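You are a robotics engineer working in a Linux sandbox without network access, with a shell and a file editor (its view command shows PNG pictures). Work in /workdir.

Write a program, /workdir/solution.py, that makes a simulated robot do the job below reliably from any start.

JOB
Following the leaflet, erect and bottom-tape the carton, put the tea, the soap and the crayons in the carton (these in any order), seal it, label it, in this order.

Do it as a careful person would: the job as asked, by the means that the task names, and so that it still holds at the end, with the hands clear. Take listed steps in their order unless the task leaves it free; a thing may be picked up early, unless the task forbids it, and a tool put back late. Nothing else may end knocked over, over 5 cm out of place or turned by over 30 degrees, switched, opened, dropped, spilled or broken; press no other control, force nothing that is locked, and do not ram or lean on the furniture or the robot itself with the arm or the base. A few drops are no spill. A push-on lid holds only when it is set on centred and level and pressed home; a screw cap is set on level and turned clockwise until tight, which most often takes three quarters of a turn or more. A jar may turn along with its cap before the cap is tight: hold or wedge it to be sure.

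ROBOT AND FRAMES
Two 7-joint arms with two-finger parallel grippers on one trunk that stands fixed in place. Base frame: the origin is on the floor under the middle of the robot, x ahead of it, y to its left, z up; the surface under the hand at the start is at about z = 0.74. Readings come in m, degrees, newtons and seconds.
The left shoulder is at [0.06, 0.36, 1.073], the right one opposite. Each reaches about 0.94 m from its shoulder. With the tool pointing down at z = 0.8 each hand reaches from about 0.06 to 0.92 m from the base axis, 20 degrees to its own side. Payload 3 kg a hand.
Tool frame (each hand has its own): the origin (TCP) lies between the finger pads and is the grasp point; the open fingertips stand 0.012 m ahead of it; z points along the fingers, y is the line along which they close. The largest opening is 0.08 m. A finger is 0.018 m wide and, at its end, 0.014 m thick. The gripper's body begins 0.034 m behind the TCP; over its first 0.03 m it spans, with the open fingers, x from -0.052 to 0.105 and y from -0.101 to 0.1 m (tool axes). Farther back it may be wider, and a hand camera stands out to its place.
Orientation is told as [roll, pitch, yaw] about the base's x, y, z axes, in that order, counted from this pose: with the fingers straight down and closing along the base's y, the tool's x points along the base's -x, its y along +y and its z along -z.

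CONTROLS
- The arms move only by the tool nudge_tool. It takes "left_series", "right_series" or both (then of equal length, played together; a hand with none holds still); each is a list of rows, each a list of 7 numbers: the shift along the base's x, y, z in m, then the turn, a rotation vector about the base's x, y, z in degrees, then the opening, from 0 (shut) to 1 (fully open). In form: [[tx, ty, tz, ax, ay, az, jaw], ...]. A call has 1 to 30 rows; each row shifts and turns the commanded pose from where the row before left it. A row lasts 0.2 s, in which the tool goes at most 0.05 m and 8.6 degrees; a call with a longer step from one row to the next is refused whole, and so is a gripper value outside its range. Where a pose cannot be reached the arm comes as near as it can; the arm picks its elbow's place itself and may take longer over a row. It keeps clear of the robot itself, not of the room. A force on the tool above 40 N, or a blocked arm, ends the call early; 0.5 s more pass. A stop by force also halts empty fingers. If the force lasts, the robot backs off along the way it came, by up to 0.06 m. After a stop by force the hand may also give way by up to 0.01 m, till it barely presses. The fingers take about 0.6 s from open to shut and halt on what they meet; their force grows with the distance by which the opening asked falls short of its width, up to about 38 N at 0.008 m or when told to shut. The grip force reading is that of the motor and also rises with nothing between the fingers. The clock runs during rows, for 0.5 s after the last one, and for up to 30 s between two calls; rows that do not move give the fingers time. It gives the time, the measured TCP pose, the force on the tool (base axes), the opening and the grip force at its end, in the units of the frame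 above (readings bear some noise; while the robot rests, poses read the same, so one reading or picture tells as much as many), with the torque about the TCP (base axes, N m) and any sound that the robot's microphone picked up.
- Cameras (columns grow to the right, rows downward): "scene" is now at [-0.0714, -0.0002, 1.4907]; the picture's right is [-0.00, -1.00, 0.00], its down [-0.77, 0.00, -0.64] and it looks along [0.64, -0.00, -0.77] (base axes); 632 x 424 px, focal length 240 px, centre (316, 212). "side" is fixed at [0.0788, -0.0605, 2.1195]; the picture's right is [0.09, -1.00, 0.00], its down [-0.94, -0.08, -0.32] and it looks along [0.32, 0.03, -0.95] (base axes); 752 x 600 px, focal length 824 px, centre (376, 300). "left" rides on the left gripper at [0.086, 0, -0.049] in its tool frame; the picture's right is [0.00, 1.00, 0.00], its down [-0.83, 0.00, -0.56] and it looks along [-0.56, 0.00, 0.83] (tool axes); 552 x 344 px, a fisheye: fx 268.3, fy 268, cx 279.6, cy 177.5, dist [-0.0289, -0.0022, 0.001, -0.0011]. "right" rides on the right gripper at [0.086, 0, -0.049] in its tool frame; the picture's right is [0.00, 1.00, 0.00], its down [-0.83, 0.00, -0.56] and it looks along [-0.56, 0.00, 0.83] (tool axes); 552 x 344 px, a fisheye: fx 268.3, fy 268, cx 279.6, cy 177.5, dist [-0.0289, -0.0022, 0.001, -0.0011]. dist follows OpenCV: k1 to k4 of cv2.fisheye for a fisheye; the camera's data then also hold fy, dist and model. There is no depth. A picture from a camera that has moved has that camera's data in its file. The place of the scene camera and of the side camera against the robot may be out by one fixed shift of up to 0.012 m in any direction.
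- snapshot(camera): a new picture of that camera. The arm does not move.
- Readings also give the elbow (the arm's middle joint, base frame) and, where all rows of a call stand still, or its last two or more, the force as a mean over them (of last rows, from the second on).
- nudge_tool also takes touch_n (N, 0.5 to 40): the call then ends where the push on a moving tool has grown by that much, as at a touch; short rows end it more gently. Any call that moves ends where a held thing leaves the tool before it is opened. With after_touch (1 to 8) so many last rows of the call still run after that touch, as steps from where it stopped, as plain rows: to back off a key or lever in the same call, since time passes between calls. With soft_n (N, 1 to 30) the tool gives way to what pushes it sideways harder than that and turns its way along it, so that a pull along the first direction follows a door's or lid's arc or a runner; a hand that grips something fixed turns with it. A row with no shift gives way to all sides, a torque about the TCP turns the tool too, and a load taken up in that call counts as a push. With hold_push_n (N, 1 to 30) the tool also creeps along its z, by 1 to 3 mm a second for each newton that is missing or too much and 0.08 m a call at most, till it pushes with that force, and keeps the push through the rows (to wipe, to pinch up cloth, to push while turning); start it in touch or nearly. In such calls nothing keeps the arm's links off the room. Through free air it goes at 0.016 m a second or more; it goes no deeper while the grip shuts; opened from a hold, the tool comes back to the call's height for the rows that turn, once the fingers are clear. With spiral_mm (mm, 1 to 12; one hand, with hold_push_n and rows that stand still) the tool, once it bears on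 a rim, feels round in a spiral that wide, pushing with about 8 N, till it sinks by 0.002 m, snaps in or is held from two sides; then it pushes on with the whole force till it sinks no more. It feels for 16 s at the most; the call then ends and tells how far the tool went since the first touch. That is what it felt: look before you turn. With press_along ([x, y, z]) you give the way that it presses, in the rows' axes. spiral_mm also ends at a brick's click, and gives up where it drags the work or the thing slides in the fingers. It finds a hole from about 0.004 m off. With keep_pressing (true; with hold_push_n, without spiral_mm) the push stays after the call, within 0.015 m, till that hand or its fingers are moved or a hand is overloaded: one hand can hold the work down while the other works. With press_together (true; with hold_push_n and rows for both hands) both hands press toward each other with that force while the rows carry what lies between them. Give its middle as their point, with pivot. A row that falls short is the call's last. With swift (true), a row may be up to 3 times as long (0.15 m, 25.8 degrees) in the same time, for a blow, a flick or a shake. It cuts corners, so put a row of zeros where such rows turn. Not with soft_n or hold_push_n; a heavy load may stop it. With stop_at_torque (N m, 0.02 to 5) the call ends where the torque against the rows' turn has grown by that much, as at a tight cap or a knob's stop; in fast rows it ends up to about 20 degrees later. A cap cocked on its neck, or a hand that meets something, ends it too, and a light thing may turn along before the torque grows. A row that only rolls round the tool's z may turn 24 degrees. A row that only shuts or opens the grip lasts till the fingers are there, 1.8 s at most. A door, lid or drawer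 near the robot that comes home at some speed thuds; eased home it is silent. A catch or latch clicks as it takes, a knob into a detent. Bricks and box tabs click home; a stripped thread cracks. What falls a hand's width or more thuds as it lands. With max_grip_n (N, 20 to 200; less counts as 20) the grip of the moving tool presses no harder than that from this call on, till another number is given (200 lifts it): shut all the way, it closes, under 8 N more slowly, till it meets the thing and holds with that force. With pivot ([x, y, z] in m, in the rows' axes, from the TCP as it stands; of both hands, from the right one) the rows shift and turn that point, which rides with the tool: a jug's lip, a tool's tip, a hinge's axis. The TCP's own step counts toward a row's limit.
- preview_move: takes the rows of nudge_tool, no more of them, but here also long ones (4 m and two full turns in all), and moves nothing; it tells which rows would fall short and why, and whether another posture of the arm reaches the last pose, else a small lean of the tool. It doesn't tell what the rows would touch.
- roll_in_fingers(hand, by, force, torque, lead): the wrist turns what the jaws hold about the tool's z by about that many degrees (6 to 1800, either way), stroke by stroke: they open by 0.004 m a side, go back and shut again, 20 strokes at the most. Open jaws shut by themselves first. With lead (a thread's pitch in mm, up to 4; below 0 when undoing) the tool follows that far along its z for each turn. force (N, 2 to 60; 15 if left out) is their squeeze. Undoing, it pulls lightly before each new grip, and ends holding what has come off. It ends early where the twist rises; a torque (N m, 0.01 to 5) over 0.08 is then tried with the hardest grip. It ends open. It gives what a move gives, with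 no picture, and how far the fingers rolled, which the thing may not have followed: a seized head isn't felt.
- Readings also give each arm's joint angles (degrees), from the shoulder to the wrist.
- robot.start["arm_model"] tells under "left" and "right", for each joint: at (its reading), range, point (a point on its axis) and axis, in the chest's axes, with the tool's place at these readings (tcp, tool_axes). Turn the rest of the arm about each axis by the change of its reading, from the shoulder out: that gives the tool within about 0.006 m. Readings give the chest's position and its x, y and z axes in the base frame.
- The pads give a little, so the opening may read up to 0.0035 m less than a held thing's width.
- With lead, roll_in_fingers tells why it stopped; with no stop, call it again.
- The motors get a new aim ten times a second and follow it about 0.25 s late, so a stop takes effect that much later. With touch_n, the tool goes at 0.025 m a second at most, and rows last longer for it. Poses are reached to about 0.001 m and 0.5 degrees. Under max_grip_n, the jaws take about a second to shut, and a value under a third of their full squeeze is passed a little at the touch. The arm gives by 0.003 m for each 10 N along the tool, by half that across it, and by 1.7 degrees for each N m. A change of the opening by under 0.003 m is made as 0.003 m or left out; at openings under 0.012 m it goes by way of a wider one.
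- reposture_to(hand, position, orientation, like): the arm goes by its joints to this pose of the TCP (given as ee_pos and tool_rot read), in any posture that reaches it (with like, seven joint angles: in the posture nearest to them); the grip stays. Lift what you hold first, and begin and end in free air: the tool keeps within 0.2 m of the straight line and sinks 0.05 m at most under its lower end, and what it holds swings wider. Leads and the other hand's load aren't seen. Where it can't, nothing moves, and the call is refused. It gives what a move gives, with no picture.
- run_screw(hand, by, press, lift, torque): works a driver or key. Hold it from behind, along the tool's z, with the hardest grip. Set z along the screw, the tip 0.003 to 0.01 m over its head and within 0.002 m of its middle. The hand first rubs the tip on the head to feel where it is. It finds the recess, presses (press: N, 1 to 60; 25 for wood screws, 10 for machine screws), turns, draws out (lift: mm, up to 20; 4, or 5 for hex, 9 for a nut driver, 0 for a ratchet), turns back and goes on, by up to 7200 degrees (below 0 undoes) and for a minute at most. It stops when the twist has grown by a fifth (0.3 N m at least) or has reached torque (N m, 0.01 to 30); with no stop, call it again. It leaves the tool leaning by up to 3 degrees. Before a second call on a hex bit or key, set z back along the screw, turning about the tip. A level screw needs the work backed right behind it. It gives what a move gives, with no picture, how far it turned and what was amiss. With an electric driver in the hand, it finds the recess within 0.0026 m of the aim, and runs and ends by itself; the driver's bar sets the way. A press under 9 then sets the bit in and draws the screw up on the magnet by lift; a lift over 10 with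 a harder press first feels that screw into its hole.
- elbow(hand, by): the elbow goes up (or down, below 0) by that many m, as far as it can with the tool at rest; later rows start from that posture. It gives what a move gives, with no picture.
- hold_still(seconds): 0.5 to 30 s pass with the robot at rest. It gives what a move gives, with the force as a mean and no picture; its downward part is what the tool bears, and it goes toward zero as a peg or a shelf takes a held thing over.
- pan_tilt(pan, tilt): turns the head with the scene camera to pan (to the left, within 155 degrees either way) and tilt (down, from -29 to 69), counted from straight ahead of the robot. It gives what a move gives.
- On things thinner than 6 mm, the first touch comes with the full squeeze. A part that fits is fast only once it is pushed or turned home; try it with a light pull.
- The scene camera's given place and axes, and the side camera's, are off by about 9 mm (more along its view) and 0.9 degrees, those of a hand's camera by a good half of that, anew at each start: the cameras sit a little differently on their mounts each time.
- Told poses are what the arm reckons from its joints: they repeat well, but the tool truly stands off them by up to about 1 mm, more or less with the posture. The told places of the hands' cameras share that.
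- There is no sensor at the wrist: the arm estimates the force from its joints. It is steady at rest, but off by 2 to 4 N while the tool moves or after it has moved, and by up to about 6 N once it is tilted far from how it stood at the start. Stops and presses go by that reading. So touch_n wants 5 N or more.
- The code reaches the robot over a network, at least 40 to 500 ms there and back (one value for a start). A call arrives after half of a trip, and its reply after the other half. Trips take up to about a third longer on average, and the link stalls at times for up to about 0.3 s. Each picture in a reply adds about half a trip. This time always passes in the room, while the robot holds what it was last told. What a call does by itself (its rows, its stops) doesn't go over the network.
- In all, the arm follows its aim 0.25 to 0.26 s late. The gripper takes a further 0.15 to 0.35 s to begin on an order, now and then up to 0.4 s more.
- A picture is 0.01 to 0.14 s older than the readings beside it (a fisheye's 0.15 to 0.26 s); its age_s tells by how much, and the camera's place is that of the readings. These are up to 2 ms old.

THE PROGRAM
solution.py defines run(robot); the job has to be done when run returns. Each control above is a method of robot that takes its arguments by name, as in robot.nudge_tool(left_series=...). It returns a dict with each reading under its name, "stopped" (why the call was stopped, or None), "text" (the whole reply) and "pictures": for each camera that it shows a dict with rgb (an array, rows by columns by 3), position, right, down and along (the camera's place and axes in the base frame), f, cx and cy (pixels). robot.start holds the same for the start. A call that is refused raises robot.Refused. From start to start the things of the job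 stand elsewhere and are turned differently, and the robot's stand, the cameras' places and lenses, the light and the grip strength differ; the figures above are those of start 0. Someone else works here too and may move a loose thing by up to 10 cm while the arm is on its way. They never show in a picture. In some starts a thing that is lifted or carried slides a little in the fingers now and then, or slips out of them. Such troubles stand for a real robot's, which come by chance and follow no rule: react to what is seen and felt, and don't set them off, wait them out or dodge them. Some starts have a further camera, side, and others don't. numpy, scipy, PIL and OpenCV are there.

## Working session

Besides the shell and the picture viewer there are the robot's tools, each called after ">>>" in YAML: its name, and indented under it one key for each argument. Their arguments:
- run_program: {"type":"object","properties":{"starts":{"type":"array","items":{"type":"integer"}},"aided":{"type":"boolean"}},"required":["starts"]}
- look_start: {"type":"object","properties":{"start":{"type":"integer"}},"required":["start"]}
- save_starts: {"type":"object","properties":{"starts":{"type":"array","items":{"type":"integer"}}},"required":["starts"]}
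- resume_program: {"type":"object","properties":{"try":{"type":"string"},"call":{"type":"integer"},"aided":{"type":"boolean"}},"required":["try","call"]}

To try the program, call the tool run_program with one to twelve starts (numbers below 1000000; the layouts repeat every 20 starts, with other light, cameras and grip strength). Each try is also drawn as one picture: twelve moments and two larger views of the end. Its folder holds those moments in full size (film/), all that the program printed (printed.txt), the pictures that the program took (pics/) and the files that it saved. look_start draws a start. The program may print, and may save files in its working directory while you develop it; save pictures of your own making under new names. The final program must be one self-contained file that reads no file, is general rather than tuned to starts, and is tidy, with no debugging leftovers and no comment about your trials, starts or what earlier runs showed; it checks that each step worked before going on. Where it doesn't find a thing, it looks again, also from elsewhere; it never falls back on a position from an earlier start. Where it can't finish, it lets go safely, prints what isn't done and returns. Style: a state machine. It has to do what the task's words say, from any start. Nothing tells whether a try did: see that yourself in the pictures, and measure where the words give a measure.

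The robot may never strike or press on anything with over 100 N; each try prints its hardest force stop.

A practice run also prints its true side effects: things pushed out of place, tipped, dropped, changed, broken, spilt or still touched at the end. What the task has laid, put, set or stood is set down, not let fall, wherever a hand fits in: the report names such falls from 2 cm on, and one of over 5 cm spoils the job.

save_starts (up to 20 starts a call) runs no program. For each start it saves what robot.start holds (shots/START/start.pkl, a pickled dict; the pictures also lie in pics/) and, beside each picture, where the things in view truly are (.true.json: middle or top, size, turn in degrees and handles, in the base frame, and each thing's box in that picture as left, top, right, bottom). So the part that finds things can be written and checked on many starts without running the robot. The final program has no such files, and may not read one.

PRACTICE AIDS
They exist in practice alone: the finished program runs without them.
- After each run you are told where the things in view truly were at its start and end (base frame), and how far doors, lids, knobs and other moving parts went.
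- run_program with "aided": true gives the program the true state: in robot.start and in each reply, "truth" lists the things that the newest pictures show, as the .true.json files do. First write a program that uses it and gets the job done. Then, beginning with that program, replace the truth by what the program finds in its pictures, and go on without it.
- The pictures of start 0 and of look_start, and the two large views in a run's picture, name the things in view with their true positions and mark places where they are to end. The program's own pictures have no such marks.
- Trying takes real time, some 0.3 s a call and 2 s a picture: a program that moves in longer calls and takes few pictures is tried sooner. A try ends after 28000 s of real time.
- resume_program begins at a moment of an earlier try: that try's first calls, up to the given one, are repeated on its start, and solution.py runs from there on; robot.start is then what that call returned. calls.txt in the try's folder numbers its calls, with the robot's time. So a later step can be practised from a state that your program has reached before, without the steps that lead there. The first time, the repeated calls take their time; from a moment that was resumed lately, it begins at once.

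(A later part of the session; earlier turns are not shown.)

```bash
cd /workdir; cat src/d_job.py | head -420
```

```text
# ---------------------------------------------------------------------------- the job

class Job:
    """The state machine. Each state is a method that returns the name of the next one."""

    def __init__(self, robot):
        self.arms = Arms(robot)
        self.eyes = Eyes(robot, self.arms)
        self.layout = self.flat = self.carton = self.gun_home = None
        self.state, self.visits = 'survey', Counter()

    def run(self):
        while self.state:
            try:
                self.state = getattr(self, self.state)()
            except Trouble as trouble:
                print(self.state, trouble)
                if self.state not in ('take_gun', 'pack', 'make_room', 'take_label') or 'force' in str(trouble):
                    raise

    def look_at_carton(self, hands=HANDS, **expected):
        self.carton = self.eyes.carton(self.carton._replace(**expected), hands)
        return self.carton.box

    # ---- getting ready

    def survey(self):
        self.eyes.calibrate()
        self.layout, self.flat = self.eyes.survey()
        self.layout.choose_places(self.flat)
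        return 'make_room'

    def make_room(self):
        for name in self.layout.in_the_way():
            self.put_aside(name)
        return 'lay_out'

    def put_aside(self, name):
        arms, layout = self.arms, self.layout
        layout.goods[name] = self.eyes.good(name, layout.goods[name])
        styles = [(off, tilt, -0.004, roll) for roll in (0, 10, -10, 20, -20) for off, tilt in ((0, 0), (0.015, 25))]
        pose, spot, _ = layout.best_grip(name, layout.goods[name], styles)
        goal, room = layout.free_place(name)
        if room < 0:
            raise Trouble(f'there is no room to put the {name} aside')
        self.take_good(name, pose)
        upright = turn(spot.a * np.degrees(np.arcsin(-pose.R[2, 1])))
        held = Pose(goal.world(spot.local(pose.p)), goal.axes @ spot.axes.T @ upright @ pose.R)
        arms.move('right', Pose(pose.p, pose.R).raised(0.1), held.raised(0.1), held.raised(0.015))
        arms.move('right', held.raised(0.001), step=0.01)
        arms.grip('right', pose.jaw)
        arms.move('right', held.raised(0.1))
        layout.goods[name] = goal

    def take_good(self, name, pose):
        self.arms.move('right', pose.raised(0.12), pose.raised(0.05))
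        seen, self.layout.goods[name] = self.layout.goods[name], self.eyes.fit_good([self.eyes.picture('right')], name, self.layout.goods[name])
        if not seen.near(self.layout.goods[name], 0.005, 5, 180):
            raise Trouble(f'the {name} has been moved')
        self.arms.move('right', pose, step=0.015)
        if abs(self.arms.grip('right', 0.0) - GOODS[name][1]) > 0.006:
            raise Trouble(f'the {name} is not between the fingers')

    # ---- erecting the carton

    def lay_out(self):
        """Slides the flat carton under the left fingertips to where it is opened, its bottom flaps toward the robot."""
        arms, goal = self.arms, self.layout.stand.moved(by=-90)
        self.flat = flat = self.eyes.flat(self.flat)
        if flat.near(goal, 0.025, 10):
            return 'stand_up'
        by = wrap(goal.heading - flat.heading)
        by += 3 * np.sign(by)                           # the card lags behind the fingers
        yaw = -60 - by / 2
        if not flat.near(goal, 0.04, 180):              # both fingers bear only if they slide abreast
            yaw += wrap(heading_of(goal.origin - flat.origin) - yaw, 180)
            yaw += 180 * (yaw < -185) - 180 * (yaw > 55)
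            by = np.clip(yaw + by, -185, 55) - yaw
        way = [flat] + [Spot(goal.x, goal.y, flat.heading + part) for part in np.linspace(0, by, 7)]
        self.flat = way[-1]
        way = [touching(spot(0.02, 0, 0.011), leaning(level(yaw + spot.heading - flat.heading), 0), 1.0) for spot in way]
        arms.park('right')
        arms.travel(left=way[0].raised(0.025))
        arms.press('left', way[0], 11)
        arms.move('left', *[pose.shifted(arms.aim['left'].p - way[0].p) for pose in way], step=0.02)
        arms.move('left', way[-1].raised(0.05))
        return 'lay_out'

    def stand_up(self):
        """Lifts a bottom flap, stands the carton up by it and swings it open once, after which it stands by itself."""
        arms, flat, stand = self.arms, self.flat, self.layout.stand
        arms.travel(left=pinning(flat, 0.025), right=lifting_flap(flat, 3, 0.082).raised(0.02))
        arms.go([pinning(flat, 0.002)], [lifting_flap(flat, 3, 0.082)], step=0.005)
        arms.move('right', *[lifting_flap(flat, a, 0.066) for a in (3, 12, 25, 40, 55)],
                  lifting_flap(flat, 65, 0.064), lifting_flap(flat, 65, 0.042), step=0.006)
        grip = arms.aim['right']._replace(p=flat(0.049, -0.049 - 0.047 * cos(65), 0.01 + 0.047 * sin(65)), jaw=0.0)
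        arms.move('right', grip, step=0.008)
        if not 0.0015 < arms.grip('right', 0.0) < 0.006:
            raise Trouble('the bottom flap is not between the fingers')
        pushing, holding = opening(stand, 3)
        ready = pushing.shifted(0.02 * stand.a)
        arms.move('left', arms.aim['left'].raised(0.05), ready.shifted(0.1 * stand.n))
        arms.move('right', Pose(grip.p + 0.08 * UP + 0.03 * flat.n, lifting_flap(flat, 0, 0).R), holding.raised(0.015), step=0.02)
        arms.move('right', holding.raised(0.015), holding.raised(0.015), holding, step=0.005)
        arms.move('left', ready, step=0.02)
        arms.go(*zip(*[opening(stand, skew) for skew in np.linspace(3, 90, 10)]), step=0.008)
        arms.wait(2)
        arms.go(*zip(*[opening(stand, skew) for skew in np.linspace(90, 35, 6)]), step=0.008)
        arms.grip('right', 0.5)
        arms.go([arms.aim['left'].shifted(0.08 * stand.n)], [arms.aim['right'].raised(0.07)])
        self.carton = Carton(stand.moved(by=72), 36, (0, 0, 0, 0), 'bottom')
        return 'square'

    def square(self):
        """Pushes the sharp corners together well past square, so that the tube springs back to square."""
        box, skew = self.look_at_carton(), self.carton.skew
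        if skew > 84:
            return 'place_tube'
        self.arms.travel(**dict(zip(HANDS, squeezing(box, skew, skew, 0.03))))
        self.arms.go(*zip(*[squeezing(box, skew, angle) for angle in np.linspace(skew, 132, 10)]), step=0.008)
        self.arms.wait(2)
        self.arms.go(*zip(*[squeezing(box, skew, angle) for angle in np.linspace(132, 60, 6)]), step=0.008)
        line = heading_of(LENGTH * box.a + WIDTH * level(box.heading + skew))
        self.carton = self.carton._replace(box=Spot(box.x, box.y, line - 35), skew=89)
        return 'square'

    def place_tube(self):
        """Takes the tube by its front flap to the work place."""
        arms, (box, skew, *_), work = self.arms, self.carton, self.layout.work
        if box.near(work, 0.015, 5):
            return 'spread'
        way = [holding_front_flap(box.toward(work, share), skew) for share in np.linspace(0, 1, 10)]
        arms.park('right')
        arms.travel(left=way[0].opened(0.6))
        if arms.grip('left', 0.0) < 0.0015:
            raise Trouble('the front flap is not between the fingers')
        arms.move('left', *[pose.raised(0.002) for pose in way], way[-1], step=0.02)
        arms.grip('left', 0.4)
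        self.look_at_carton(box=work)
        return 'place_tube'

    # ---- shutting an end

    def spread(self):
        """Bends the long flaps outward, clear of the short ones; at the top so far that the hand can reach in."""
        arms, box, rim = self.arms, self.carton.box, RIM[self.carton.end]
        most, rest = (80, 38) if self.carton.end == 'bottom' else (115, 67)

        def both(angles):
            return [[spreading(box, rim, side, angle) for angle in column] for side, column in zip((1, -1), np.transpose(angles))]

        start = -vec(*self.carton.flaps[2:])
        arms.travel(**{h: way[0] for h, way in zip(HANDS, both([start - 14]))})
        arms.go(*both([np.minimum(start + by, most) for by in np.linspace(0, most - start.min(), 14)]))
        arms.wait(1 if self.carton.end == 'bottom' else 4)
        arms.go(*both([(angle, angle) for angle in np.linspace(most, rest - 20, 5)]))
        self.look_at_carton(flaps=(0, 0, -rest, -rest))
        if max(self.carton.flaps[2:]) > 15 - rest:
            return 'spread'
        return 'fold_ends' if self.carton.end == 'bottom' else 'pack'

    def fold_ends(self):
        """Folds a short flap in by pressing on its edge, which pins the light carton to the table meanwhile."""
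        box, rim = self.carton.box, RIM[self.carton.end]
        standing = [i for i in (0, 1) if self.carton.flaps[i] < 40]
        if not standing:
            return 'fold_sides'
        flaps, end = list(self.carton.flaps), 2 * standing[0] - 1
        angles = np.linspace(flaps[standing[0]], 90, 10)
        way = [folding_end(box, rim, end, angle, np.interp(angle, (20, 60), (0.068, 0.074))) for angle in angles]
        self.arms.travel(left=Arms.PARK['left'], right=way[0].raised(0.015))
        self.arms.move('right', *way, step=0.004)
        self.arms.move('right', *[folding_end(box, rim, end, angle, 0.059, 0.013) for angle in (100, 110)], step=0.008)
        self.arms.move('right', *[folding_end(box, rim, end, angle, 0.075) for angle in range(90, 39, -10)], step=0.015)
        flaps[standing[0]] = 54
        self.look_at_carton(flaps=tuple(flaps))
        return 'fold_ends'

    def fold_sides(self):
        """Folds the long flaps over the short ones, which are held down for it, and creases them."""
        arms, box, rim = self.arms, self.carton.box, RIM[self.carton.end]
        starts = {h: max(angle - 15, -80) for h, angle in zip(HANDS, self.carton.flaps[2:])}
        arms.travel(left=beside_flap(box, rim, 1, starts['left']), right=holding_ends(box, rim, -0.06))
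        arms.move('right', holding_ends(box, rim, 0.02), step=0.01)
        for hand, side in SIDE.items():
            if hand == 'right':
                arms.travel(right=beside_flap(box, rim, side, starts[hand]))
            way = [folding_side(box, rim, side, angle) for angle in np.linspace(starts[hand], 90, 14)]
            arms.move(hand, *way, way[-1].raised(-0.007), step=0.008)
        arms.wait(8)
        arms.go(*[[folding_side(box, rim, side, angle) for angle in (75, 60, 45, 30, 10)] for side in (1, -1)])
        self.look_at_carton(flaps=(88, 88, 52, 52))
        return 'take_gun'

    def gun_way(self):
        """From over the gun's place to beside the carton. The gun is rolled on edge first, where its weight cannot twist it."""
        box, lying = self.carton.box, gripping_gun(self.layout.gun, 44)
        on_edge, hanging = taping(box.moved(left=0.16), RIM['bottom'], ((0.14, 0.2, 165, 0), (0.0, 0.1, 100, 0)))
        hanging = hanging.shifted(max(0.47 - (hanging.p + 0.207 * box.n)[0], 0) * X)      # keeps the wrist off the shoulder
        return [lying.at_height(0.2), on_edge._replace(p=(lying.at_height(0.38).p + on_edge.p) / 2), hanging]

    def take_gun(self):
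        self.layout.gun = gun = self.eyes.gun(self.layout.gun)
        pose = gripping_gun(gun).opened(0.55)
        behind = pose.shifted(-0.012 * gun.a)
        self.gun_home = self.gun_home or gun
        self.arms.move('left', behind.raised(0.12), behind.raised(0.06))
        self.layout.gun = self.eyes.fit_gun([self.eyes.picture('left')], gun)
        if not gun.near(self.layout.gun, 0.005, 4):
            raise Trouble('the gun has been moved')
        self.arms.move('left', behind, pose, step=0.01)
        if abs(self.arms.grip('left', 0.0) - 0.022) > 0.004:
            raise Trouble("the gun's handle is not between the fingers")
        self.arms.move('left', *[gripping_gun(gun, rolled) for rolled in range(4, 45, 4)], exact=False)
        self.arms.move('left', *self.gun_way(), step=0.025, exact=False)
        self.arms.straighten('left')
        return 'tape'

    def tape(self):
        """Runs the gun up the near wall, along the seam and down the far wall, while the right hand holds the carton."""
        arms, box, rim = self.arms, self.look_at_carton(['right']), RIM[self.carton.end]
        slip = vec(*self.eyes.gun_in_hand(box))
        twist = np.interp(arms.reading['left_grasp_force'], (20, 38), (22, 15))

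        def roll(way, step):
            arms.move('left', *taping(box, rim, way, slip, twist), step=step)

        arms.travel(right=holding_seam(box, rim, -0.06))
        arms.press('right', holding_seam(box, rim, 0.004), 25)
        roll(TAPE_START, 0.025)
        roll(TAPE_NEAR, 0.005)
        slip[0] += 0.00027 * twist                      # twisting lets the handle slide down between the pads
        roll(TAPE_CORNER, 0.005)
        landing = taping(box, rim, TAPE_LAND, slip)[0]
        arms.press('left', landing.raised(0.005), 8)
        slip[0] += arms.aim['left'].p[2] - landing.p[2]
        roll(TAPE_LAND, 0.005)
        clear = holding_lid(box, rim, -0.05)
        arms.move('right', arms.aim['right'].raised(0.02), arms.aim['right'].raised(0.04).shifted(-0.14 * box.n),
                  clear.shifted(0.06 * box.a - 0.12 * box.n))
        roll(TAPE_TOP, 0.008)
        arms.move('right', clear)
        arms.press('right', holding_lid(box, rim, 0.004), 20)
        roll(TAPE_FAR, 0.005)
        roll(TAPE_CUT, 0.005)
        roll(TAPE_END, 0.02)
        arms.move('right', clear)
        self.carton = self.carton._replace(flaps=(90, 90, 90, 90))
        return 'return_gun'

    def return_gun(self):
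        self.layout.gun = self.gun_home
        arms, pose = self.arms, gripping_gun(self.gun_home)
        arms.move('left', *self.gun_way()[::-1], pose.raised(0.06), step=0.025, exact=False)
        arms.move('left', pose, step=0.008)
        arms.grip('left', 0.55)
        arms.move('left', pose.shifted(-0.012 * self.layout.gun.a))
        self.look_at_carton()
        return 'turn_over' if self.carton.end == 'bottom' else 'take_label'

    # ---- turning it upright and packing it

    def turn_over(self):
        """Clamps the carton between the open fingertips of both hands and turns it end over end."""
        arms, box, work = self.arms, self.carton.box, self.layout.work

        def both(*stages):
            return [[clamping(box.toward(work, stage[0] / 180), side, *stage) for stage in stages] for side in (1, -1)]

        arms.travel(**{h: way[0] for h, way in zip(HANDS, both((0, 0.02)))})
        arms.go(*both((0, -0.005)), step=0.005)
        arms.go(*both(*[(turned, -0.005, 0.008) for turned in np.linspace(0, 180, 30)]))
        arms.go(*both((180, -0.005)), step=0.004)
        arms.go(*both((180, 0.025)), step=0.01)
        self.look_at_carton(box=work, skew=180 - self.carton.skew, flaps=(0, 0, 0, 0), end='top')
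        return 'spread'

    def pack(self):
        arms, layout = self.arms, self.layout
        if not layout.goods:
            return 'fold_ends'
        name = next(iter(layout.goods))
        style = PACKING[name]
        layout.goods[name] = self.eyes.good(name, layout.goods[name])
        pose, _, room = layout.best_grip(name, layout.goods[name], [style[:3]])
        if room < 0.003:
            self.put_aside(name)
            return 'pack'
        self.take_good(name, pose)
        arms.park('left')
        box = self.carton.box
        down = Pose(box(style.ahead, 0, 0.069), leaning(level(box.heading + style.yaw), 0))
        arms.move('right', arms.aim['right'].at_height(0.26), down.at_height(0.26), down.raised(0.035))
        arms.move('right', down, step=0.006)
        arms.grip('right', 0.8)
        arms.move('right', down.at_height(0.26))
        del layout.goods[name]
        self.look_at_carton()
        return 'pack'

    # ---- labelling

    def take_label(self):
        """Pinches the end of the label that stands out of the feeder and peels it off."""
        arms, top = self.arms, FEEDER[2]
        arms.park('left')
        self.layout.label = label = self.eyes.label(self.layout.label)
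        ready = holding_label(label, -0.08, top + 0.005, 0.4)
        arms.move('right', ready.raised(0.15), ready)
        arms.move('right', holding_label(label, -0.04, top + 0.005), holding_label(label, -0.04, top + 0.013), step=0.006)
        arms.move('right', holding_label(label, -0.042, top + 0.017, 0.2))
        arms.move('right', holding_label(label, -0.044, top + 0.021, 0.0))
        arms.grip('right', 0.0)
        arms.move('right', holding_label(label, -0.04, top + 0.09), step=0.005)
        arms.move('right', holding_label(label, -0.04, top + 0.2))
        return 'stick_label'

    def stick_label(self):
        """Sets the label's free end on the front flap, pins it there, lets go and dabs it down all over."""
        arms, lid = self.arms, RIM['top'] + CARD
        label = label_place(self.carton.box)
        start = laying_label(label, lid, 0)
        arms.travel(left=pressing_label(label, 0.04, -0.16, lid + 0.04))
        arms.move('right', start.raised(0.1), start.raised(0.015))
        arms.move('right', start, laying_label(label, lid, 0.02), step=0.004)
        arms.move('left', pressing_label(label, 0.04, -0.012, lid + 0.03), step=0.02)
        arms.go([pressing_label(label, 0.04, -0.012, lid - 0.002)], [laying_label(label, lid, 0.04)], step=0.004)
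        arms.grip('right', 0.25)
        arms.move('right', arms.aim['right'].shifted(-0.04 * label.a), step=0.004)
        arms.move('right', arms.aim['right'].shifted(0.14 * label.n + 0.03 * UP))
        for left in (0, -0.02, 0.02):
            arms.move('left', *[pressing_label(label, ahead, left, lid + height)
                                for ahead in np.linspace(0.04, -0.04, 5) for height in (0.02, 0.003, -0.002, -0.002, 0.02)], step=0.012)
        self.look_at_carton()
        arms.park()
        return None


def run(robot):
    Job(robot).run()
```

```bash
cd /workdir; cat src/d_job.py | tail -n +421; cat B; cat dev/h_truth.py dev/h_log.py
```

```text
#!/usr/bin/env python3
"""B [truth] [stop=a,b] [resume=RUN@CALL] [extra=file] | B final"""
import sys, glob, pickle
a = dict((x.split('=') + [''])[:2] for x in sys.argv[1:])
s = '\n\n\n'.join(open(f).read().strip('\n') for f in sorted(glob.glob('/workdir/src/*.py'))) + '\n'
if 'final' not in a:
    res = None
    if 'resume' in a:
        r, c = a['resume'].split('@'); st = pickle.load(open(glob.glob(f'/workdir/runs/{int(r.split("_")[0]):03d}_start{(r+"_*").split("_")[1]}/states.pkl')[0], 'rb'))[int(c)]
        if 'state' in a: st[0]['state'] = a['state']
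        res = (int(c), pickle.dumps(st))
    s += f"\nTRUTH = {'truth' in a}; STOP = {a.get('stop', '').split(',')}; RESUME = {res!r}\n"
    s += open('/workdir/dev/h_log.py').read() + open('/workdir/dev/h_truth.py').read()
    if 'extra' in a: s += open(a['extra']).read()
open('/workdir/solution.py', 'w').write(s); compile(s, 'solution.py', 'exec')


# ==== dev harness: truth instead of vision
def _true_carton(T, end):
    w = {k: np.array(T[f'carton {k} wall']['centre']) for k in ('left', 'right', 'back') if f'carton {k} wall' in T}
    k = next(iter(w)); t = T[f'carton {k} wall']; th = t['now'] if k != 'back' else 180 - t['now']; yc = -unit(np.array(t['axis']))
    if 'left' in w and 'right' in w: xc = unit(w['right'] - w['left'])
    else:
        n = [n for n in T if n.startswith(('carton front', 'carton back')) and 'flap' in n][0]
        xc = unit(np.array(T[n]['axis'])) * (1 if ('back' in n) == ('bottom' in n) else -1)
    zc = np.cross(xc, yc); s = cos(th) * xc + sin(th) * zc
    m = np.mean([w[k] + {'left': 0.1 * xc, 'right': -0.1 * xc, 'back': -0.07 * s}[k] for k in w], 0)
    names = ('right', 'left', 'front', 'back') if end == 'bottom' else ('left', 'right', 'front', 'back')
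    return Carton(Spot(m[0], m[1], heading_of(-xc if end == 'bottom' else xc)), th if end == 'bottom' else 180 - th,
                  tuple(T.get(f'carton {n} {end} flap', {}).get('now') for n in names), end)
def _true(kind, T, *a):
    S = lambda n, d=0: Spot(*T[n]['centre'][:2], T[n]['yaw'] + d)
    if kind == 'carton': return _true_carton(T, a[-1].end)
    if kind == 'good': return S(a[0], 90)
    if kind == 'gun': return S('red tape gun')
    if kind == 'slip':
        g = T['red tape gun']; c, h = ((np.array(v) - a[0].p) @ a[0].R for v in (g['centre'], g['handles'][0]))
        p = np.degrees(np.arctan2(c[2] - h[2], c[0] - h[0])); return tuple(round(float(v), 4) for v in (c[0] + GUN_GRIP[0] * cos(p), c[2] + GUN_GRIP[0] * sin(p), p))
    if kind == 'label': return S('return waybill', 90)
    if kind == 'flat':
        if 'carton left wall' in T and 'carton back wall' in T:
            l, b = (np.array(T[f'carton {k} wall']['centre']) for k in ('left', 'back')); return Spot(*b[:2], heading_of(b - l)).moved(-0.069)
        return Spot(*T['carton inside']['top'][:2], T['carton inside']['yaw']).moved(0.071, 0.044)
def _table_from_scene(p):
    xs = np.arange(0.15, 1.25, 0.005); ys = np.arange(-0.8, 0.9, 0.005)
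    P = np.stack(list(np.meshgrid(xs, ys, indexing='ij')) + [np.full((len(xs), len(ys)), 0.74)], -1); d = P - p['position']
    uv = (np.stack([d @ p['right'], d @ p['down']], -1) / (d @ p['along'])[..., None] * p['f'] + (p['cx'], p['cy'])).astype(np.float32)
    im = cv2.remap(cv2.GaussianBlur(p['rgb'], (0, 0), 0.7), uv[..., 0], uv[..., 1], 1).astype(float) + 1
    L = np.log(im); c = np.stack([L[..., 0] - L[..., 1], L[..., 2] - L[..., 1], L[..., 1] * 0.12], -1)
    s = c[60:130, 100:290].reshape(-1, 3)[::7]; s = s[s[:, 1] < -0.04]
    ref = s[np.argmax((np.linalg.norm(s[:, None] - s[None], axis=2) < 0.02).sum(1))]
    m = cv2.morphologyEx((np.linalg.norm(c - ref, axis=2) < 0.05).astype(np.uint8), cv2.MORPH_OPEN, np.ones((4, 4)))
    n, lab, st, _ = cv2.connectedComponentsWithStats(m); keep = [k for k in range(1, n) if st[k, 4] > 300 and (lab[60:130, 100:290] == k).any()]
    h = cv2.boxPoints(cv2.minAreaRect(P[np.isin(lab, keep)][:, :2].astype(np.float32))).astype(float)
    return h if cv2.contourArea(h.astype(np.float32), True) > 0 else h[::-1]
def _record(kind, pics, args, T, result=None):
    _REC.append(dict(kind=kind, pics=[{k: v for k, v in p.items() if k != 'rgb'} for p in pics], args=_plain(args), T=dict(T), result=_plain(result)))
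    _pickle.dump(_REC, open('rec.pkl', 'wb'))
def _stub(kind):
    def fit(self, pics, *a):
        fresh = lambda: {n: t for n, t in _T.items() if t['call'] >= pics[0]['call']}
        for cam in (None, 'scene', 'side'):
            if cam and (cam == 'scene' or 'side' in self.robot.start.get('pictures', {})): self.robot.snapshot(cam)
            try: r = _true(kind, fresh(), *a)
            except (KeyError, StopIteration, IndexError): continue
            if kind != 'carton' or None not in r.flaps: break
        if kind == 'carton': r = r._replace(flaps=tuple(g if f is None else f for f, g in zip(r.flaps, a[-1].flaps)))
        _record(kind, pics, a, fresh()); log('   see', kind, *a[:-1], tuple(r) if kind == 'carton' else r); return r
    return fit
_LEAF = {(0.69, -0.245): (0.865, 0.2, 0), (0.541, -0.24): (0.765, 0.065, 2.0), (0.513, -0.205): (0.79, 0.12, -12), (0.565, -0.19): (0.88, 0.16, 2), (0.602, -0.144): (0.89, 0.19, 1), (0.615, -0.24): (0.91, 0.16, 2), (0.505, -0.139): (0.81, 0.11, -2), (0.566, -0.345): (0.82, 0.0, 0), (0.538, -0.064): (0.83, 0.19, -16), (0.655, -0.103): (0.84, 0.09, 0), (0.665, -0.24): (0.95, 0.05, 3), (0.586, -0.089): (0.829, 0.289, -18.0), (0.664, -0.109): (0.92, 0.25, -11), (0.59, -0.257): (0.84, 0.02, 0), (0.583, -0.201): (0.808, 0.236, 7.0), (0.504, -0.304): (0.907, 0.011, 8.0), (0.507, -0.213): (0.722, 0.163, -6.0), (0.632, -0.262): (0.806, 0.083, -7.0), (0.496, -0.146): (0.8, 0.15, 9)}
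def _find_all(self, pics):
    _record('all', pics, (), _T); S = lambda n, d=0: Spot(*_T[n]['centre'][:2], _T[n]['yaw'] + d)
    return Layout(_table_from_scene(self.robot.start['pictures']['scene']), S('leaflet', 90) if 'leaflet' in _T else Spot(*_LEAF[min(_LEAF, key=lambda k: np.hypot(*(np.array(k) - _T['return waybill']['centre'][:2])))]), S('return waybill', 90), S('red tape gun'), {n: S(n, 90) for n in GOODS}), _true('flat', _T)
if TRUTH:
    for _k in 'flat carton good gun label slip'.split(): setattr(Eyes, 'fit_' + _k, _stub(_k))
    Eyes.find_all = _find_all
    Eyes.fit_mounts = lambda self, views: _record('mounts', sum(views, []), (), _T)


# ==== dev harness: log + record
import sys as _sys, pickle as _pickle, traceback as _tb, time as _time
_LOG = open('log.txt', 'w'); _T = {}; _N = [0]; _REC = []
def log(*a): print(*a, file=_LOG, flush=True)
def _where():
    f = _sys._getframe(2)
    while f and not f.f_code.co_qualname.startswith(('Job', 'Eyes')): f = f.f_back
    return f'{f.f_code.co_name}+{f.f_lineno - f.f_code.co_firstlineno}' if f else ''
_call = Arms.call
def _logged(self, control, **k):
    _N[0] += 1
    err = None
    try: _call(self, control, **k)
    except Trouble as e: err = e
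    except Exception as e: log(_N[0], _where(), control, 'REFUSED', e); raise
    r = self.reading; f = lambda h: ','.join(str(int(round(v))) for v in r[h + '_wrist_force'])
    hs = [h for h in HANDS if h + '_series' in k] or HANDS
    log(_N[0], _where(), control[:5], f"t{r['time_s']:.0f}", *[f"{h[0].upper()} F{f(h)} w{r[h + '_width'] * 1000:.1f} q" + ','.join(str(int(v)) for v in r[h + '_joint angles']) for h in hs],
        *[l[:150] for l in r['text'].splitlines() if l.startswith('heard') or 'out of reach' in l], r['stopped'] or '')
    if err: raise err
Arms.call = _logged
_picture = Eyes.picture
class _Spy:
    def __init__(s, robot): s.r = robot
    def __getattr__(s, n): return getattr(s.r, n)
    def snapshot(s, camera):
        _N[0] += 1; r = s.r.snapshot(camera=camera); r['pictures'][camera].update(call=_N[0], camera=camera)
        for t in _things(r): _T[t['name']] = dict(t, call=_N[0])
        return r
def _things(r):
    t = r.get('truth') or []
    return t['things'] if isinstance(t, dict) else t
def _plain(v):
    if isinstance(v, Spot): return ('Spot', v.x, v.y, v.heading)
    if isinstance(v, Carton): return ('Carton', *map(_plain, v))
    if isinstance(v, Layout): return ('Layout', {k: _plain(x) for k, x in vars(v).items()})
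    if isinstance(v, Block): return ('Block', _plain(v.spot), v.size, v.slope)
    if isinstance(v, Pose): return ('Pose', *v)
    if type(v) is dict: return {k: _plain(x) for k, x in v.items()}
    if type(v) in (list, tuple): return type(v)(map(_plain, v))
    return v
def _rich(v):
    if type(v) is tuple and v and isinstance(v[0], str) and v[0] in ('Spot', 'Carton', 'Block', 'Pose'): return globals()[v[0]](*map(_rich, v[1:]))
    if type(v) is tuple and v and isinstance(v[0], str) and v[0] == 'Layout':
        L = Layout.__new__(Layout); vars(L).update(_rich(v[1])); return L
    if type(v) is dict: return {k: _rich(x) for k, x in v.items()}
    if type(v) in (list, tuple): return type(v)(map(_rich, v))
    return v
_STATES = {}
def _enter(job, name):
    log(f'== {name} @{_N[0]}')
    _STATES[_N[0]] = ({k: _plain(v) for k, v in vars(job).items() if k not in ('arms', 'eyes')} | {'state': name}, _plain(job.arms.aim),
                      {k: _plain(v) for k, v in vars(job.eyes).items() if k not in ('arms', 'robot')})
    _STATES[_N[0]] = _pickle.loads(_pickle.dumps(_STATES[_N[0]]))
    _pickle.dump(_STATES, open('states.pkl', 'wb'))
def _wrap_state(name):
    inner = getattr(Job, name)
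    def outer(self, *a, **k):
        if self.state == name and not a: 
            _enter(self, name)
            if name in STOP and _N[0] > _N0[0] or sum(s[0]['state'] == name for s in _STATES.values()) > 9: raise SystemExit
        return inner(self, *a, **k)
    setattr(Job, name, outer)
_N0 = [0]
def run(robot):
    for n, v in list(vars(Job).items()):
        if callable(v) and not n.startswith('_') and n != 'run': _wrap_state(n)
    for t in _things(robot.start): _T[t['name']] = dict(t, call=0)
    job = Job(_Spy(robot)); t0 = _time.time()
    if RESUME:
        _N[0] = _N0[0] = RESUME[0]; j, aim, e = _rich(_pickle.loads(RESUME[1])); vars(job).update(j); vars(job.eyes).update(e); job.arms.aim = aim
    try: job.run()
    except SystemExit: print('stopped at', job.state)
    except Exception: log(_tb.format_exc()); print(_N[0], job.state, _tb.format_exc().splitlines()[-1][:200])
    log('real', round(_time.time() - t0), 'cpu', round(_time.process_time()))
```

```bash
cd /workdir; cat dev/fake.py dev/kin.py dev/st.py dev/rec.py dev/p3.py dev/cam.py dev/mont.py L T; ls runs | tail -30; df -h /workdir | tail -1
```

```text
"""kinematic dry run of the job with ideal perception"""
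import sys; from p3 import *; import kin as K
st.LW=float(os.environ.get('LW',1))
class Fake:
    class Refused(Exception): pass
    def __init__(s,i):
        s.start=start(i); s.k={h:K.Kin(s.start,h) for h in HANDS}; s.q={h:s.k[h].q0.copy() for h in HANDS}
        s.c={h:s.k[h].fk(s.q[h])[:2] for h in HANDS}; s.w={h:0.08 for h in HANDS}; s.n=s.rows=s.pics=0; s.out=[]; s.start=s.reply()
    def reply(s):
        r=dict(s.start); r['text']='time'
        for h in HANDS:
            p,R=s.c[h]; r[h+'_ee_pos']=list(p); r[h+'_tool_rot']=list(Rotation.from_matrix(R@DOWN).as_euler('xyz',degrees=True)); r[h+'_joint angles']=list(s.q[h])
            r[h+'_wrist_force']=[0,0,30]; r[h+'_grasp_force']=25; r[h+'_width']=max(s.w[h],{'take_gun':0.022,'make_room':0.05,'pack':0.05}.get(getattr(getattr(s,'job',0),'state',0),0.003))
        return r
    def snapshot(s,camera): s.pics+=1; return s.start
    def hold_still(s,seconds): return s.reply()
    def reposture_to(s,hand,position,orientation,like): 
        c=vec(*position),Rotation.from_euler('xyz',orientation,degrees=True).as_matrix()@DOWN; k=s.k[hand]
        q,e=k.ik(np.clip(like,k.lim[:,0],k.lim[:,1]),*c,n=80); o='left' if hand=='right' else 'right'; So=s.k[o].spheres(s.q[o],s.w[o])
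        Q=np.linspace(s.q[hand],q,9); g=min(K.gap(k.spheres(a,s.w[hand]),So) for a in Q); P=np.array([k.fk(a)[0] for a in Q]); sink=min(P[0,2],P[-1,2])-P[:,2].min()
        wide=np.linalg.norm(P-np.linspace(P[0],P[-1],9),axis=1).max()
        if e>0.002 or g<0.006 or sink>0.05: s.note(f' REFUSED{hand[0]}(e{e*1000:.0f} g{g*1000:.0f} s{sink*1000:.0f})'); raise s.Refused
        if s.job.state=='take_gun' and s.w['left']==0 and wide>0.03: s.note(f' wide{wide*1000:.0f}')
        s.q[hand]=q; s.c[hand]=c; s.rows+=12; return s.reply()
    def elbow(s,hand,by):
        k=s.k[hand]
        for _ in range(80):
            p,R,P,A=k.fk(s.q[hand]); n=np.linalg.svd(np.c_[np.cross(A,p-P),A].T)[2][-1]
            C=[k.ik(s.q[hand]+d*n,*s.c[hand])[0] for d in(5,-5)]; Z=[k.fk(c)[2][3,2] for c in C]
            if max(Z)<P[3,2]+3e-4: break
            s.q[hand]=C[np.argmax(Z)]
        return s.reply()
    def note(s,m):
        f=sys._getframe(); J=s.job
        while f.f_code.co_qualname.startswith(('Fake','Arms')) or f.f_code.co_name=='roll': f=f.f_back
        if m: s.out.append(f'{J.state}/{f.f_code.co_name if f.f_code.co_name!=J.state else ""}+{f.f_lineno-f.f_code.co_firstlineno}{m}')
    def nudge_tool(s,**kw):
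        s.n+=1; rows={h:kw[h+'_series'] for h in HANDS if h+'_series' in kw}; g=o=1; jump=0; lims=set(); err={h:0 for h in HANDS}; J=s.job
        for i in range(len(next(iter(rows.values())))):
            s.rows+=1
            for h in rows:
                r=np.array(rows[h][i]); assert np.linalg.norm(r[:3])<=0.05 and np.linalg.norm(r[3:6])<=8.6 and 0<=r[6]<=1
                s.c[h]=s.c[h][0]+r[:3],turn(r[3:6])@s.c[h][1]; s.w[h]=0.08*r[6]
                q=s.q[h].copy()
                s.q[h],e=s.k[h].ik(q,*s.c[h]); err[h]=max(err[h],e); jump=max(jump,abs(q-s.q[h]).max()); lims|={f'{h[0]}{j+1}' for j in range(7) if abs(s.q[h][j]-s.k[h].lim[j]).min()<0.5}
            S=[s.k[h].spheres(s.q[h],s.w[h]) for h in HANDS]; gun=J.state in('tape','return_gun','take_gun')
            if gun and s.w['left']==0: p,R=s.c['left']; S[0]=np.vstack([S[0]]+[[*(p+R@b[:3]),b[3]] for b in np.array([(0.095,0,0,0.02),(0.05,0,0,0.02),(-0.06,0.045,0,0.035),(-0.1,0.045,0,0.035),(-0.081,0,0,0.035),(-0.16,-0.025,0,0.027)])])
            g=min(g,K.gap(*S))
            if J.layout:
                B=J.layout.fixed_blocks()+([] if gun else gun_blocks(J.layout.gun))+([] if J.state in('pack','make_room') else [Block(p,GOODS[n]) for n,p in J.layout.goods.items()])
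                G=[b.gap(np.vstack(S)) for b in B]
                if min(G)<o: o,which=min(G),np.argmin(G)
        m=''.join([f' gap{g*1000:.0f}' if g<0.012 else '',f' ob{which}:{o*1000:.0f}' if o<0.008 else '']+[f' {h[0]}err{e*1000:.0f}{np.round(s.q[h]).astype(int) if "-q" in sys.argv else ""}' for h,e in err.items() if e>0.003])
        s.note(m+''.join(' '+l for l in sorted(lims))+(f' jump{jump:.0f}' if jump>35 else '')+(''.join(str(np.round(s.q[h]).astype(int)) for h in rows)+'\n' if '-'+J.state in sys.argv else ''))
        return s.reply()
for n in 'flat carton gun good label'.split(): setattr(Eyes,'fit_'+n,lambda s,*a:a[-1])
Eyes.fit_slip=lambda *a:(0,0,0)
Eyes.fit_mounts=lambda s,v:None
for i in [int(a) for a in sys.argv[1:] if a[0]!='-']:
    L,flat,_=layout(i); L.__class__=Layout; Eyes.find_all=lambda s,p:(L,flat)
    f=Fake(i); f.job=Job(f); f.job.run(); print(i,L.work,'stand',L.stand.origin[:2].round(2),f.n,f.rows,f.pics,'\n   ','; '.join(f.out))
import numpy as np, pickle, cv2
from scipy.spatial.transform import Rotation as Rot
def axis_turn(a, t):
    K = np.array([[0, -a[2], a[1]], [a[2], 0, -a[0]], [-a[1], a[0], 0]])
    return np.eye(3) + np.sin(t) * K + (1 - np.cos(t)) * K @ K
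def hand_spheres(width):
    S = []
    for y in (-0.08, -0.055, -0.028, 0, 0.028, 0.055, 0.08):
        S += [(0, y, -0.056, 0.023), (0, y * 0.95, -0.087, 0.026)]
    S += [(-0.032, 0, -0.063, 0.027), (0.09, 0, -0.068, 0.022), (0.055, 0, -0.085, 0.012), (0, 0, -0.135, 0.046), (0, 0, -0.18, 0.046), (0, 0, -0.235, 0.05)]
    for s in (-1, 1):
        S += [(0, s * (width / 2 + 0.007), 0.003, 0.009), (0, s * (width / 2 + 0.016), -0.022, 0.011)]
    return np.array(S)
class Kin:
    def __init__(s, start, h):
        m = start['arm_model'][h]; c = np.array(start['chest position'])
        s.q0 = np.array(m['at']); s.lim = np.array(m['range']); s.P = np.array(m['point']) + c
        s.A = np.array(m['axis']); s.A /= np.linalg.norm(s.A, axis=1, keepdims=True)
        s.tcp = np.array(m['tcp']) + c; s.R = Rot.from_matrix(np.array(m['tool_axes']).T).as_matrix(); s.h = h
    def fk(s, q):
        R = np.eye(3); t = np.zeros(3); P = []; A = []
        for p, a, d in zip(s.P, s.A, np.radians(q - s.q0)):
            P.append(R @ p + t); A.append(R @ a); Q = axis_turn(a, d)
            t = t + R @ (p - Q @ p); R = R @ Q
        return R @ s.tcp + t, R @ s.R, np.array(P), np.array(A)
    def ik(s, q, p, R, n=30):
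        q = np.array(q, float)
        for _ in range(n):
            p1, R1, P, A = s.fk(q)
            e = np.r_[p - p1, 0.3 * Rot.from_matrix(R @ R1.T).as_rotvec()]
            if np.linalg.norm(e) < 2e-4: break
            J = np.c_[np.cross(A, p1 - P), 0.3 * A].T
            w = np.ones(7)
            for _ in range(3):
                Jw = J * w; dq = np.degrees(w * (Jw.T @ np.linalg.solve(Jw @ Jw.T + 1e-4 * np.eye(6), e)))
                dq *= min(1, 12 / np.abs(dq).max())
                out = ((q + dq < s.lim[:, 0]) | (q + dq > s.lim[:, 1])) & (w > 0.5)
                if not out.any(): break
                w[out] = 0.02
            q = np.clip(q + dq, s.lim[:, 0], s.lim[:, 1])
        return q, np.linalg.norm(e)
    def spheres(s, q, width=0.0):
        p, R, P, A = s.fk(np.array(q, float))
        H = hand_spheres(width); S = [np.c_[H[:, :3] @ R.T + p, H[:, 3]]]
        S.append([[*(p + R @ np.array([0, y, -0.135])), 0.022] for y in (-0.08, -0.055, 0.055, 0.08)])
        f = A[4] * np.sign(A[4] @ (P[4] - P[3])); a6 = A[5] * (1 if s.h == 'right' else -1); W = P[4]
        L = [(W, 0.052), (W + 0.045 * a6, 0.052), (W + 0.08 * a6, 0.05), (W + 0.08 * a6 - 0.06 * f, 0.04), (W + 0.07 * a6 - 0.12 * f, 0.04), (W + 0.035 * a6 - 0.18 * f, 0.05),
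             (W - 0.23 * f, 0.06), (W - 0.3 * f, 0.06), (P[3] + 0.05 * A[3], 0.065), (P[3] - 0.05 * A[3], 0.065), ((W + p - R[:, 2] * 0.207) / 2, 0.05)]
        L += [(P[1] + (P[2] - P[1]) * k, 0.065) for k in (0.25, 0.5, 0.75)] + [(P[1] + A[1] * k, 0.07) for k in (-0.06, 0.06)]
        S.append([[*c, r] for c, r in L])
        return np.vstack(S)
def gap(S1, S2):
    D = np.linalg.norm(S1[:, None, :3] - S2[None, :, :3], axis=2) - S1[:, None, 3] - S2[None, :, 3]
    return D.min()
if __name__ == '__main__':
    from cam import *
    ims = []
    for i, c in ((5, 'side'), (2, 'side'), (0, 'scene'), (16, 'side')):
        st = pickle.load(open(f'../shots/{i}/start.pkl', 'rb')); pic = st['pictures'][c]; im = pic['rgb'].copy()
        for h in ('left', 'right'):
            k = Kin(st, h)
            for S in k.spheres(st[h + '_joint angles'], 0.08):
                z = (S[:3] - pic['position']) @ pic['along']
                if z > 0.1: cv2.circle(im, tuple(map(int, project(pic, S[:3]))), int(S[3] * pic['f'] / z), (255, 0, 0), 1)
        ims.append(im)
    show(ims, 2)
"""load src + saved job states"""
import glob, pickle, os, sys
sys.path.insert(0,'/workdir/dev')
exec(''.join(open(f).read() for f in sorted(glob.glob('/workdir/src/*.py'))))
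_h=open('/workdir/dev/h_log.py').read(); exec(_h[_h.index('def _plain'):_h.index('_STATES = {}')])
_h=open('/workdir/dev/h_truth.py').read(); exec(_h[:_h.index('def _record')])
rich, true, true_carton = _rich, _true, _true_carton
def states(run): return {k:_rich(v) for k,v in pickle.load(open(glob.glob(f'/workdir/runs/{run}')[0]+'/states.pkl','rb')).items()}
import pickle, glob, json, numpy as np, cv2
from PIL import Image
def records(run, kind=None):
    """records of a run with their pictures loaded"""
    out = []
    for d in sorted(glob.glob(f'/workdir/runs/{run}')):
        try: R = pickle.load(open(d + '/rec.pkl', 'rb'))
        except FileNotFoundError: continue
        files = {c: [(f, np.array(json.load(open(f))['position'])) for f in sorted(glob.glob(d + f'/pics/*_{c}.json'), key=lambda f: int(f.split('/')[-1].split('_')[0])) if "/000_" not in f] for c in ('left', 'right', 'scene')}
        at = {c: 0 for c in files}; seen = {}
        for r in R:
            for p in r['pics']:
                c = p['camera']
                if p['call'] not in seen:
                    while np.abs(files[c][at[c]][1] - p.get('told', p)['position']).max() > 1e-3: at[c] += 1
                    seen[p['call']] = files[c][at[c]][0][:-4] + 'png'; at[c] += 1
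                p['file'] = seen[p['call']]
            r['run'] = d.split('/')[-1]
            if kind in (None, r['kind']):
                for p in r['pics']:
                    p['rgb'] = np.array(Image.open(p['file']).convert('RGB'))
                    for k in ('position', 'right', 'down', 'along', 'dist'): p[k] = np.array(p.get(k, 0))
                out.append(r)
    return out
import sys,time; from st import *; from truth import things, start; import cam
_h=open('h_truth.py').read(); exec([l for l in _h.splitlines() if l.startswith('_LEAF')][0]); import st
def layout(i):
    T=things(i); p=cam.load(f'../shots/{i}/pics/000_scene'); S=lambda n,d=0:Spot(*T[n]['centre'][:2],T[n]['yaw']+d)
    G={0:(0.57,0.45,14),3:(0.55,0.52,14),8:(0.57,0.6,14),11:(0.62,0.66,12),12:(0.63,0.47,8),14:(0.62,0.51,-17),16:(0.62,0.48,16)}
    gun=S('red tape gun') if 'red tape gun' in T else Spot(*G[i])
    c=T['carton inside']; flat=Spot(*c['top'][:2],c['yaw']).moved(0.071,0.044)
    return Layout(st._table_from_scene(p),S('leaflet',90) if 'leaflet' in T else Spot(*_LEAF[tuple(T['return waybill']['centre'][:2])]),S('return waybill',90),gun,{n:S(n,90) for n in GOODS}),flat,p
if __name__=="__main__":
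  st.LW=float(os.environ.get("LW",1))
  ims=[]
  for i in [int(a) for a in sys.argv[1:]] or range(20):
    L,flat,p=layout(i); t=time.time(); L.choose_places(flat); t=time.time()-t
    res=0.004; im=cam.ortho(p,[0,0,0.74],[0,-1,0],[1,0,0],(-0.75,0.55),(0.2,1.05),res,0).copy(); px=lambda q:(int((0.75-q[1])/res),int((1.05-q[0])/res))
    poly=lambda P,c:cv2.polylines(im,[np.array([px(q) for q in P])],True,c,1); rect=lambda s,l,w,c:poly([s(a*l/2,n*w/2) for a,n in((1,1),(1,-1),(-1,-1),(-1,1))],c)
    poly(L.table,(0,255,0)); rect(L.work,0.207,0.147,(0,0,255)); rect(L.stand,0.243,0.344,(0,160,255)); rect(L.leaflet.spot,0.193,0.42,(255,0,0)); mv=L.in_the_way(); gr=[]; rooms=[]
    for n in mv:
        s=L.free_place(n)
        if isinstance(s,tuple): rooms.append(round(s[1]*1000)); s=s[0]
        L.goods[n]=s; rect(s,*GOODS[n][:2],(255,0,255))
    still=L.in_the_way()
    for n in list(GOODS): gr.append(round(1000*L.best_grip(n,L.goods[n],[PACKING[n][:3]])[2])); del L.goods[n]
    print(i,L.work,'stand',L.stand.origin[:2].round(2),[n[0] for n in mv],rooms,still,gr,getattr(L,'dbg',''),f'{t:.1f}s')
    cv2.putText(im,str(i),(3,205),0,0.6,(255,255,0),2); ims.append(im)
  cam.show(ims,5)
import numpy as np, cv2, json
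from PIL import Image
def load(f):
    f=f.replace('.png','')
    p=json.load(open(f+'.json')); p={k:(np.array(v) if isinstance(v,list) else v) for k,v in p.items()}
    p['rgb']=np.array(Image.open(f+'.png').convert('RGB')); return p
def project(p,X):
    d=np.asarray(X,float)-p['position']; x,y,z=d@p['right'],d@p['down'],d@p['along']
    if p.get('model')=='fisheye':
        r=np.hypot(x,y)+1e-12; t=np.arctan2(r,z); k=p['dist']; td=t*(1+k[0]*t**2+k[1]*t**4+k[2]*t**6+k[3]*t**8)
        return np.stack([p['cx']+p['f']*td*x/r,p['cy']+p['fy']*td*y/r],-1)
    return np.stack([p['cx']+p['f']*x/z,p['cy']+p.get('fy',p['f'])*y/z],-1)
def ray(p,uv):
    uv=np.asarray(uv,float); x=(uv[...,0]-p['cx'])/p['f']; y=(uv[...,1]-p['cy'])/p.get('fy',p['f'])
    if p.get('model')=='fisheye':
        td=np.hypot(x,y)+1e-12; t=td.copy(); k=p['dist']
        for _ in range(10): t=td/(1+k[0]*t**2+k[1]*t**4+k[2]*t**6+k[3]*t**8)
        v=np.stack([np.sin(t)*x/td,np.sin(t)*y/td,np.cos(t)],-1)
    else: v=np.stack([x,y,np.ones_like(x)],-1); v/=np.linalg.norm(v,axis=-1,keepdims=True)
    return v@np.stack([p['right'],p['down'],p['along']])
def ortho(p,o,ex,ey,xr,yr,res,grid=0.01):
    xs=np.arange(*xr,res); ys=np.arange(yr[1],yr[0],-res)
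    X=np.array(o)+xs[None,:,None]*np.array(ex)+ys[:,None,None]*np.array(ey)
    uv=project(p,X).astype(np.float32); im=cv2.remap(p['rgb'],uv[...,0],uv[...,1],cv2.INTER_CUBIC)
    im=(255*(im/255.)**0.6).astype(np.uint8)
    if grid:
        for gx in np.arange(np.ceil(xr[0]/grid),xr[1]/grid):
            cv2.putText(im,str(int(round(gx*grid*100))),(int((gx*grid-xr[0])/res)-5,10),0,0.35,(255,255,0))
            for gy in np.arange(np.ceil(yr[0]/grid),yr[1]/grid):
                cv2.circle(im,(int((gx*grid-xr[0])/res),int((yr[1]-gy*grid)/res)),1,(0,255,255),-1)
        for gy in np.arange(np.ceil(yr[0]/grid),yr[1]/grid): cv2.putText(im,str(int(round(gy*grid*100))),(0,int((yr[1]-gy*grid)/res)+4),0,0.35,(255,255,0))
    return im
def tri(obs):
    A=np.zeros((3,3)); b=np.zeros(3)
    for p,uv in obs:
        d=ray(p,uv); M=np.eye(3)-np.outer(d,d); A+=M; b+=M@p['position']
    return np.linalg.solve(A,b)
def show(ims,cols=1):
    w=max(i.shape[1] for i in ims); h=max(i.shape[0] for i in ims)
    W=np.zeros((h*((len(ims)+cols-1)//cols),w*cols,3),np.uint8)
    for k,i in enumerate(ims): W[(k//cols)*h:(k//cols)*h+i.shape[0],(k%cols)*w:(k%cols)*w+i.shape[1]]=i if i.ndim==3 else i[...,None]
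    Image.fromarray(W).save('/tmp/a.png')
def crop(p,u,v,r,s):
    im=p['rgb'][max(0,v-r):v+r,max(0,u-r):u+r]; im=(255*(im/255.)**0.5).astype(np.uint8)
    return cv2.resize(im,None,fx=s,fy=s,interpolation=cv2.INTER_CUBIC)
import sys,glob
from PIL import Image, ImageDraw
# usage: mont.py cols scale files...
cols=int(sys.argv[1]); sc=float(sys.argv[2]); fs=sys.argv[3:]
ims=[Image.open(f).convert('RGB') for f in fs]
ims=[i.resize((int(i.width*sc),int(i.height*sc)),Image.LANCZOS) for i in ims]
w=max(i.width for i in ims); h=max(i.height for i in ims)
W=Image.new('RGB',(w*cols,h*((len(ims)+cols-1)//cols)))
for k,i in enumerate(ims):
    ImageDraw.Draw(i).text((3,3),'/'.join(fs[k].split('/')[-3:]),fill=(255,255,0))
    W.paste(i,((k%cols)*w,(k//cols)*h))
W.save('/tmp/a.png')
#!/bin/bash
# L [run-glob] [from-call] : log without joint angles (Q=1 keeps them)
d=$(ls -d /workdir/runs/${1:-*}* | sort -V | tail -1); echo $d
awk -v f=${2:-0} -v t=${3:-9999} '/^[0-9]+ /{n=$1} n>=f && n<=t' $d/log.txt | grep -v '^  File\|^    \|^Trace' | sed -E "s/ nudge//; $( [ -z "$Q" ] && echo 's/ q[-0-9,]+//g')" | cut -c1-190
#!/bin/bash
# T run : tape logs, one line per taping
for d in /workdir/runs/$1*; do awk -v d=$(basename $d) '/^== /{if(on)print s; on=($2=="tape"); s=d" "$3} on&&/see slip/{sub(/.*slip/,"");s=s $0} on&&/ L F/&&!/ R F/{match($0,/F[-0-9,]+ w[0-9.]+/); f=substr($0,RSTART+1,RLENGTH-1); if($2!~/roll/){sub(/ w.*/,"",f); f="p" f} h=""; if(match($0,/heard: [a-z, ]+/)){h=substr($0,RSTART+7,RLENGTH-7); gsub(/rip,? ?/,"r",h); gsub(/snap,? ?/,"S",h)}; s=s " | " f " " h; if($0~/stopped/)s=s" STOP"} END{if(on)print s}' $d/log.txt; done
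051_start3
052_start3
053_start3
054_start3
055_start3
056_start3
057_start3
058_start3
059_start3
060_start3
061_start3
062_start0
062_start13
062_start17
062_start6
063_start0
064_start20
064_start21
064_start22
064_start24
064_start26
064_start28
064_start29
064_start31
064_start33
064_start35
064_start37
064_start39
065_start0
066_start0
/dev/vda        252G  2.2G   79G   3% /
```

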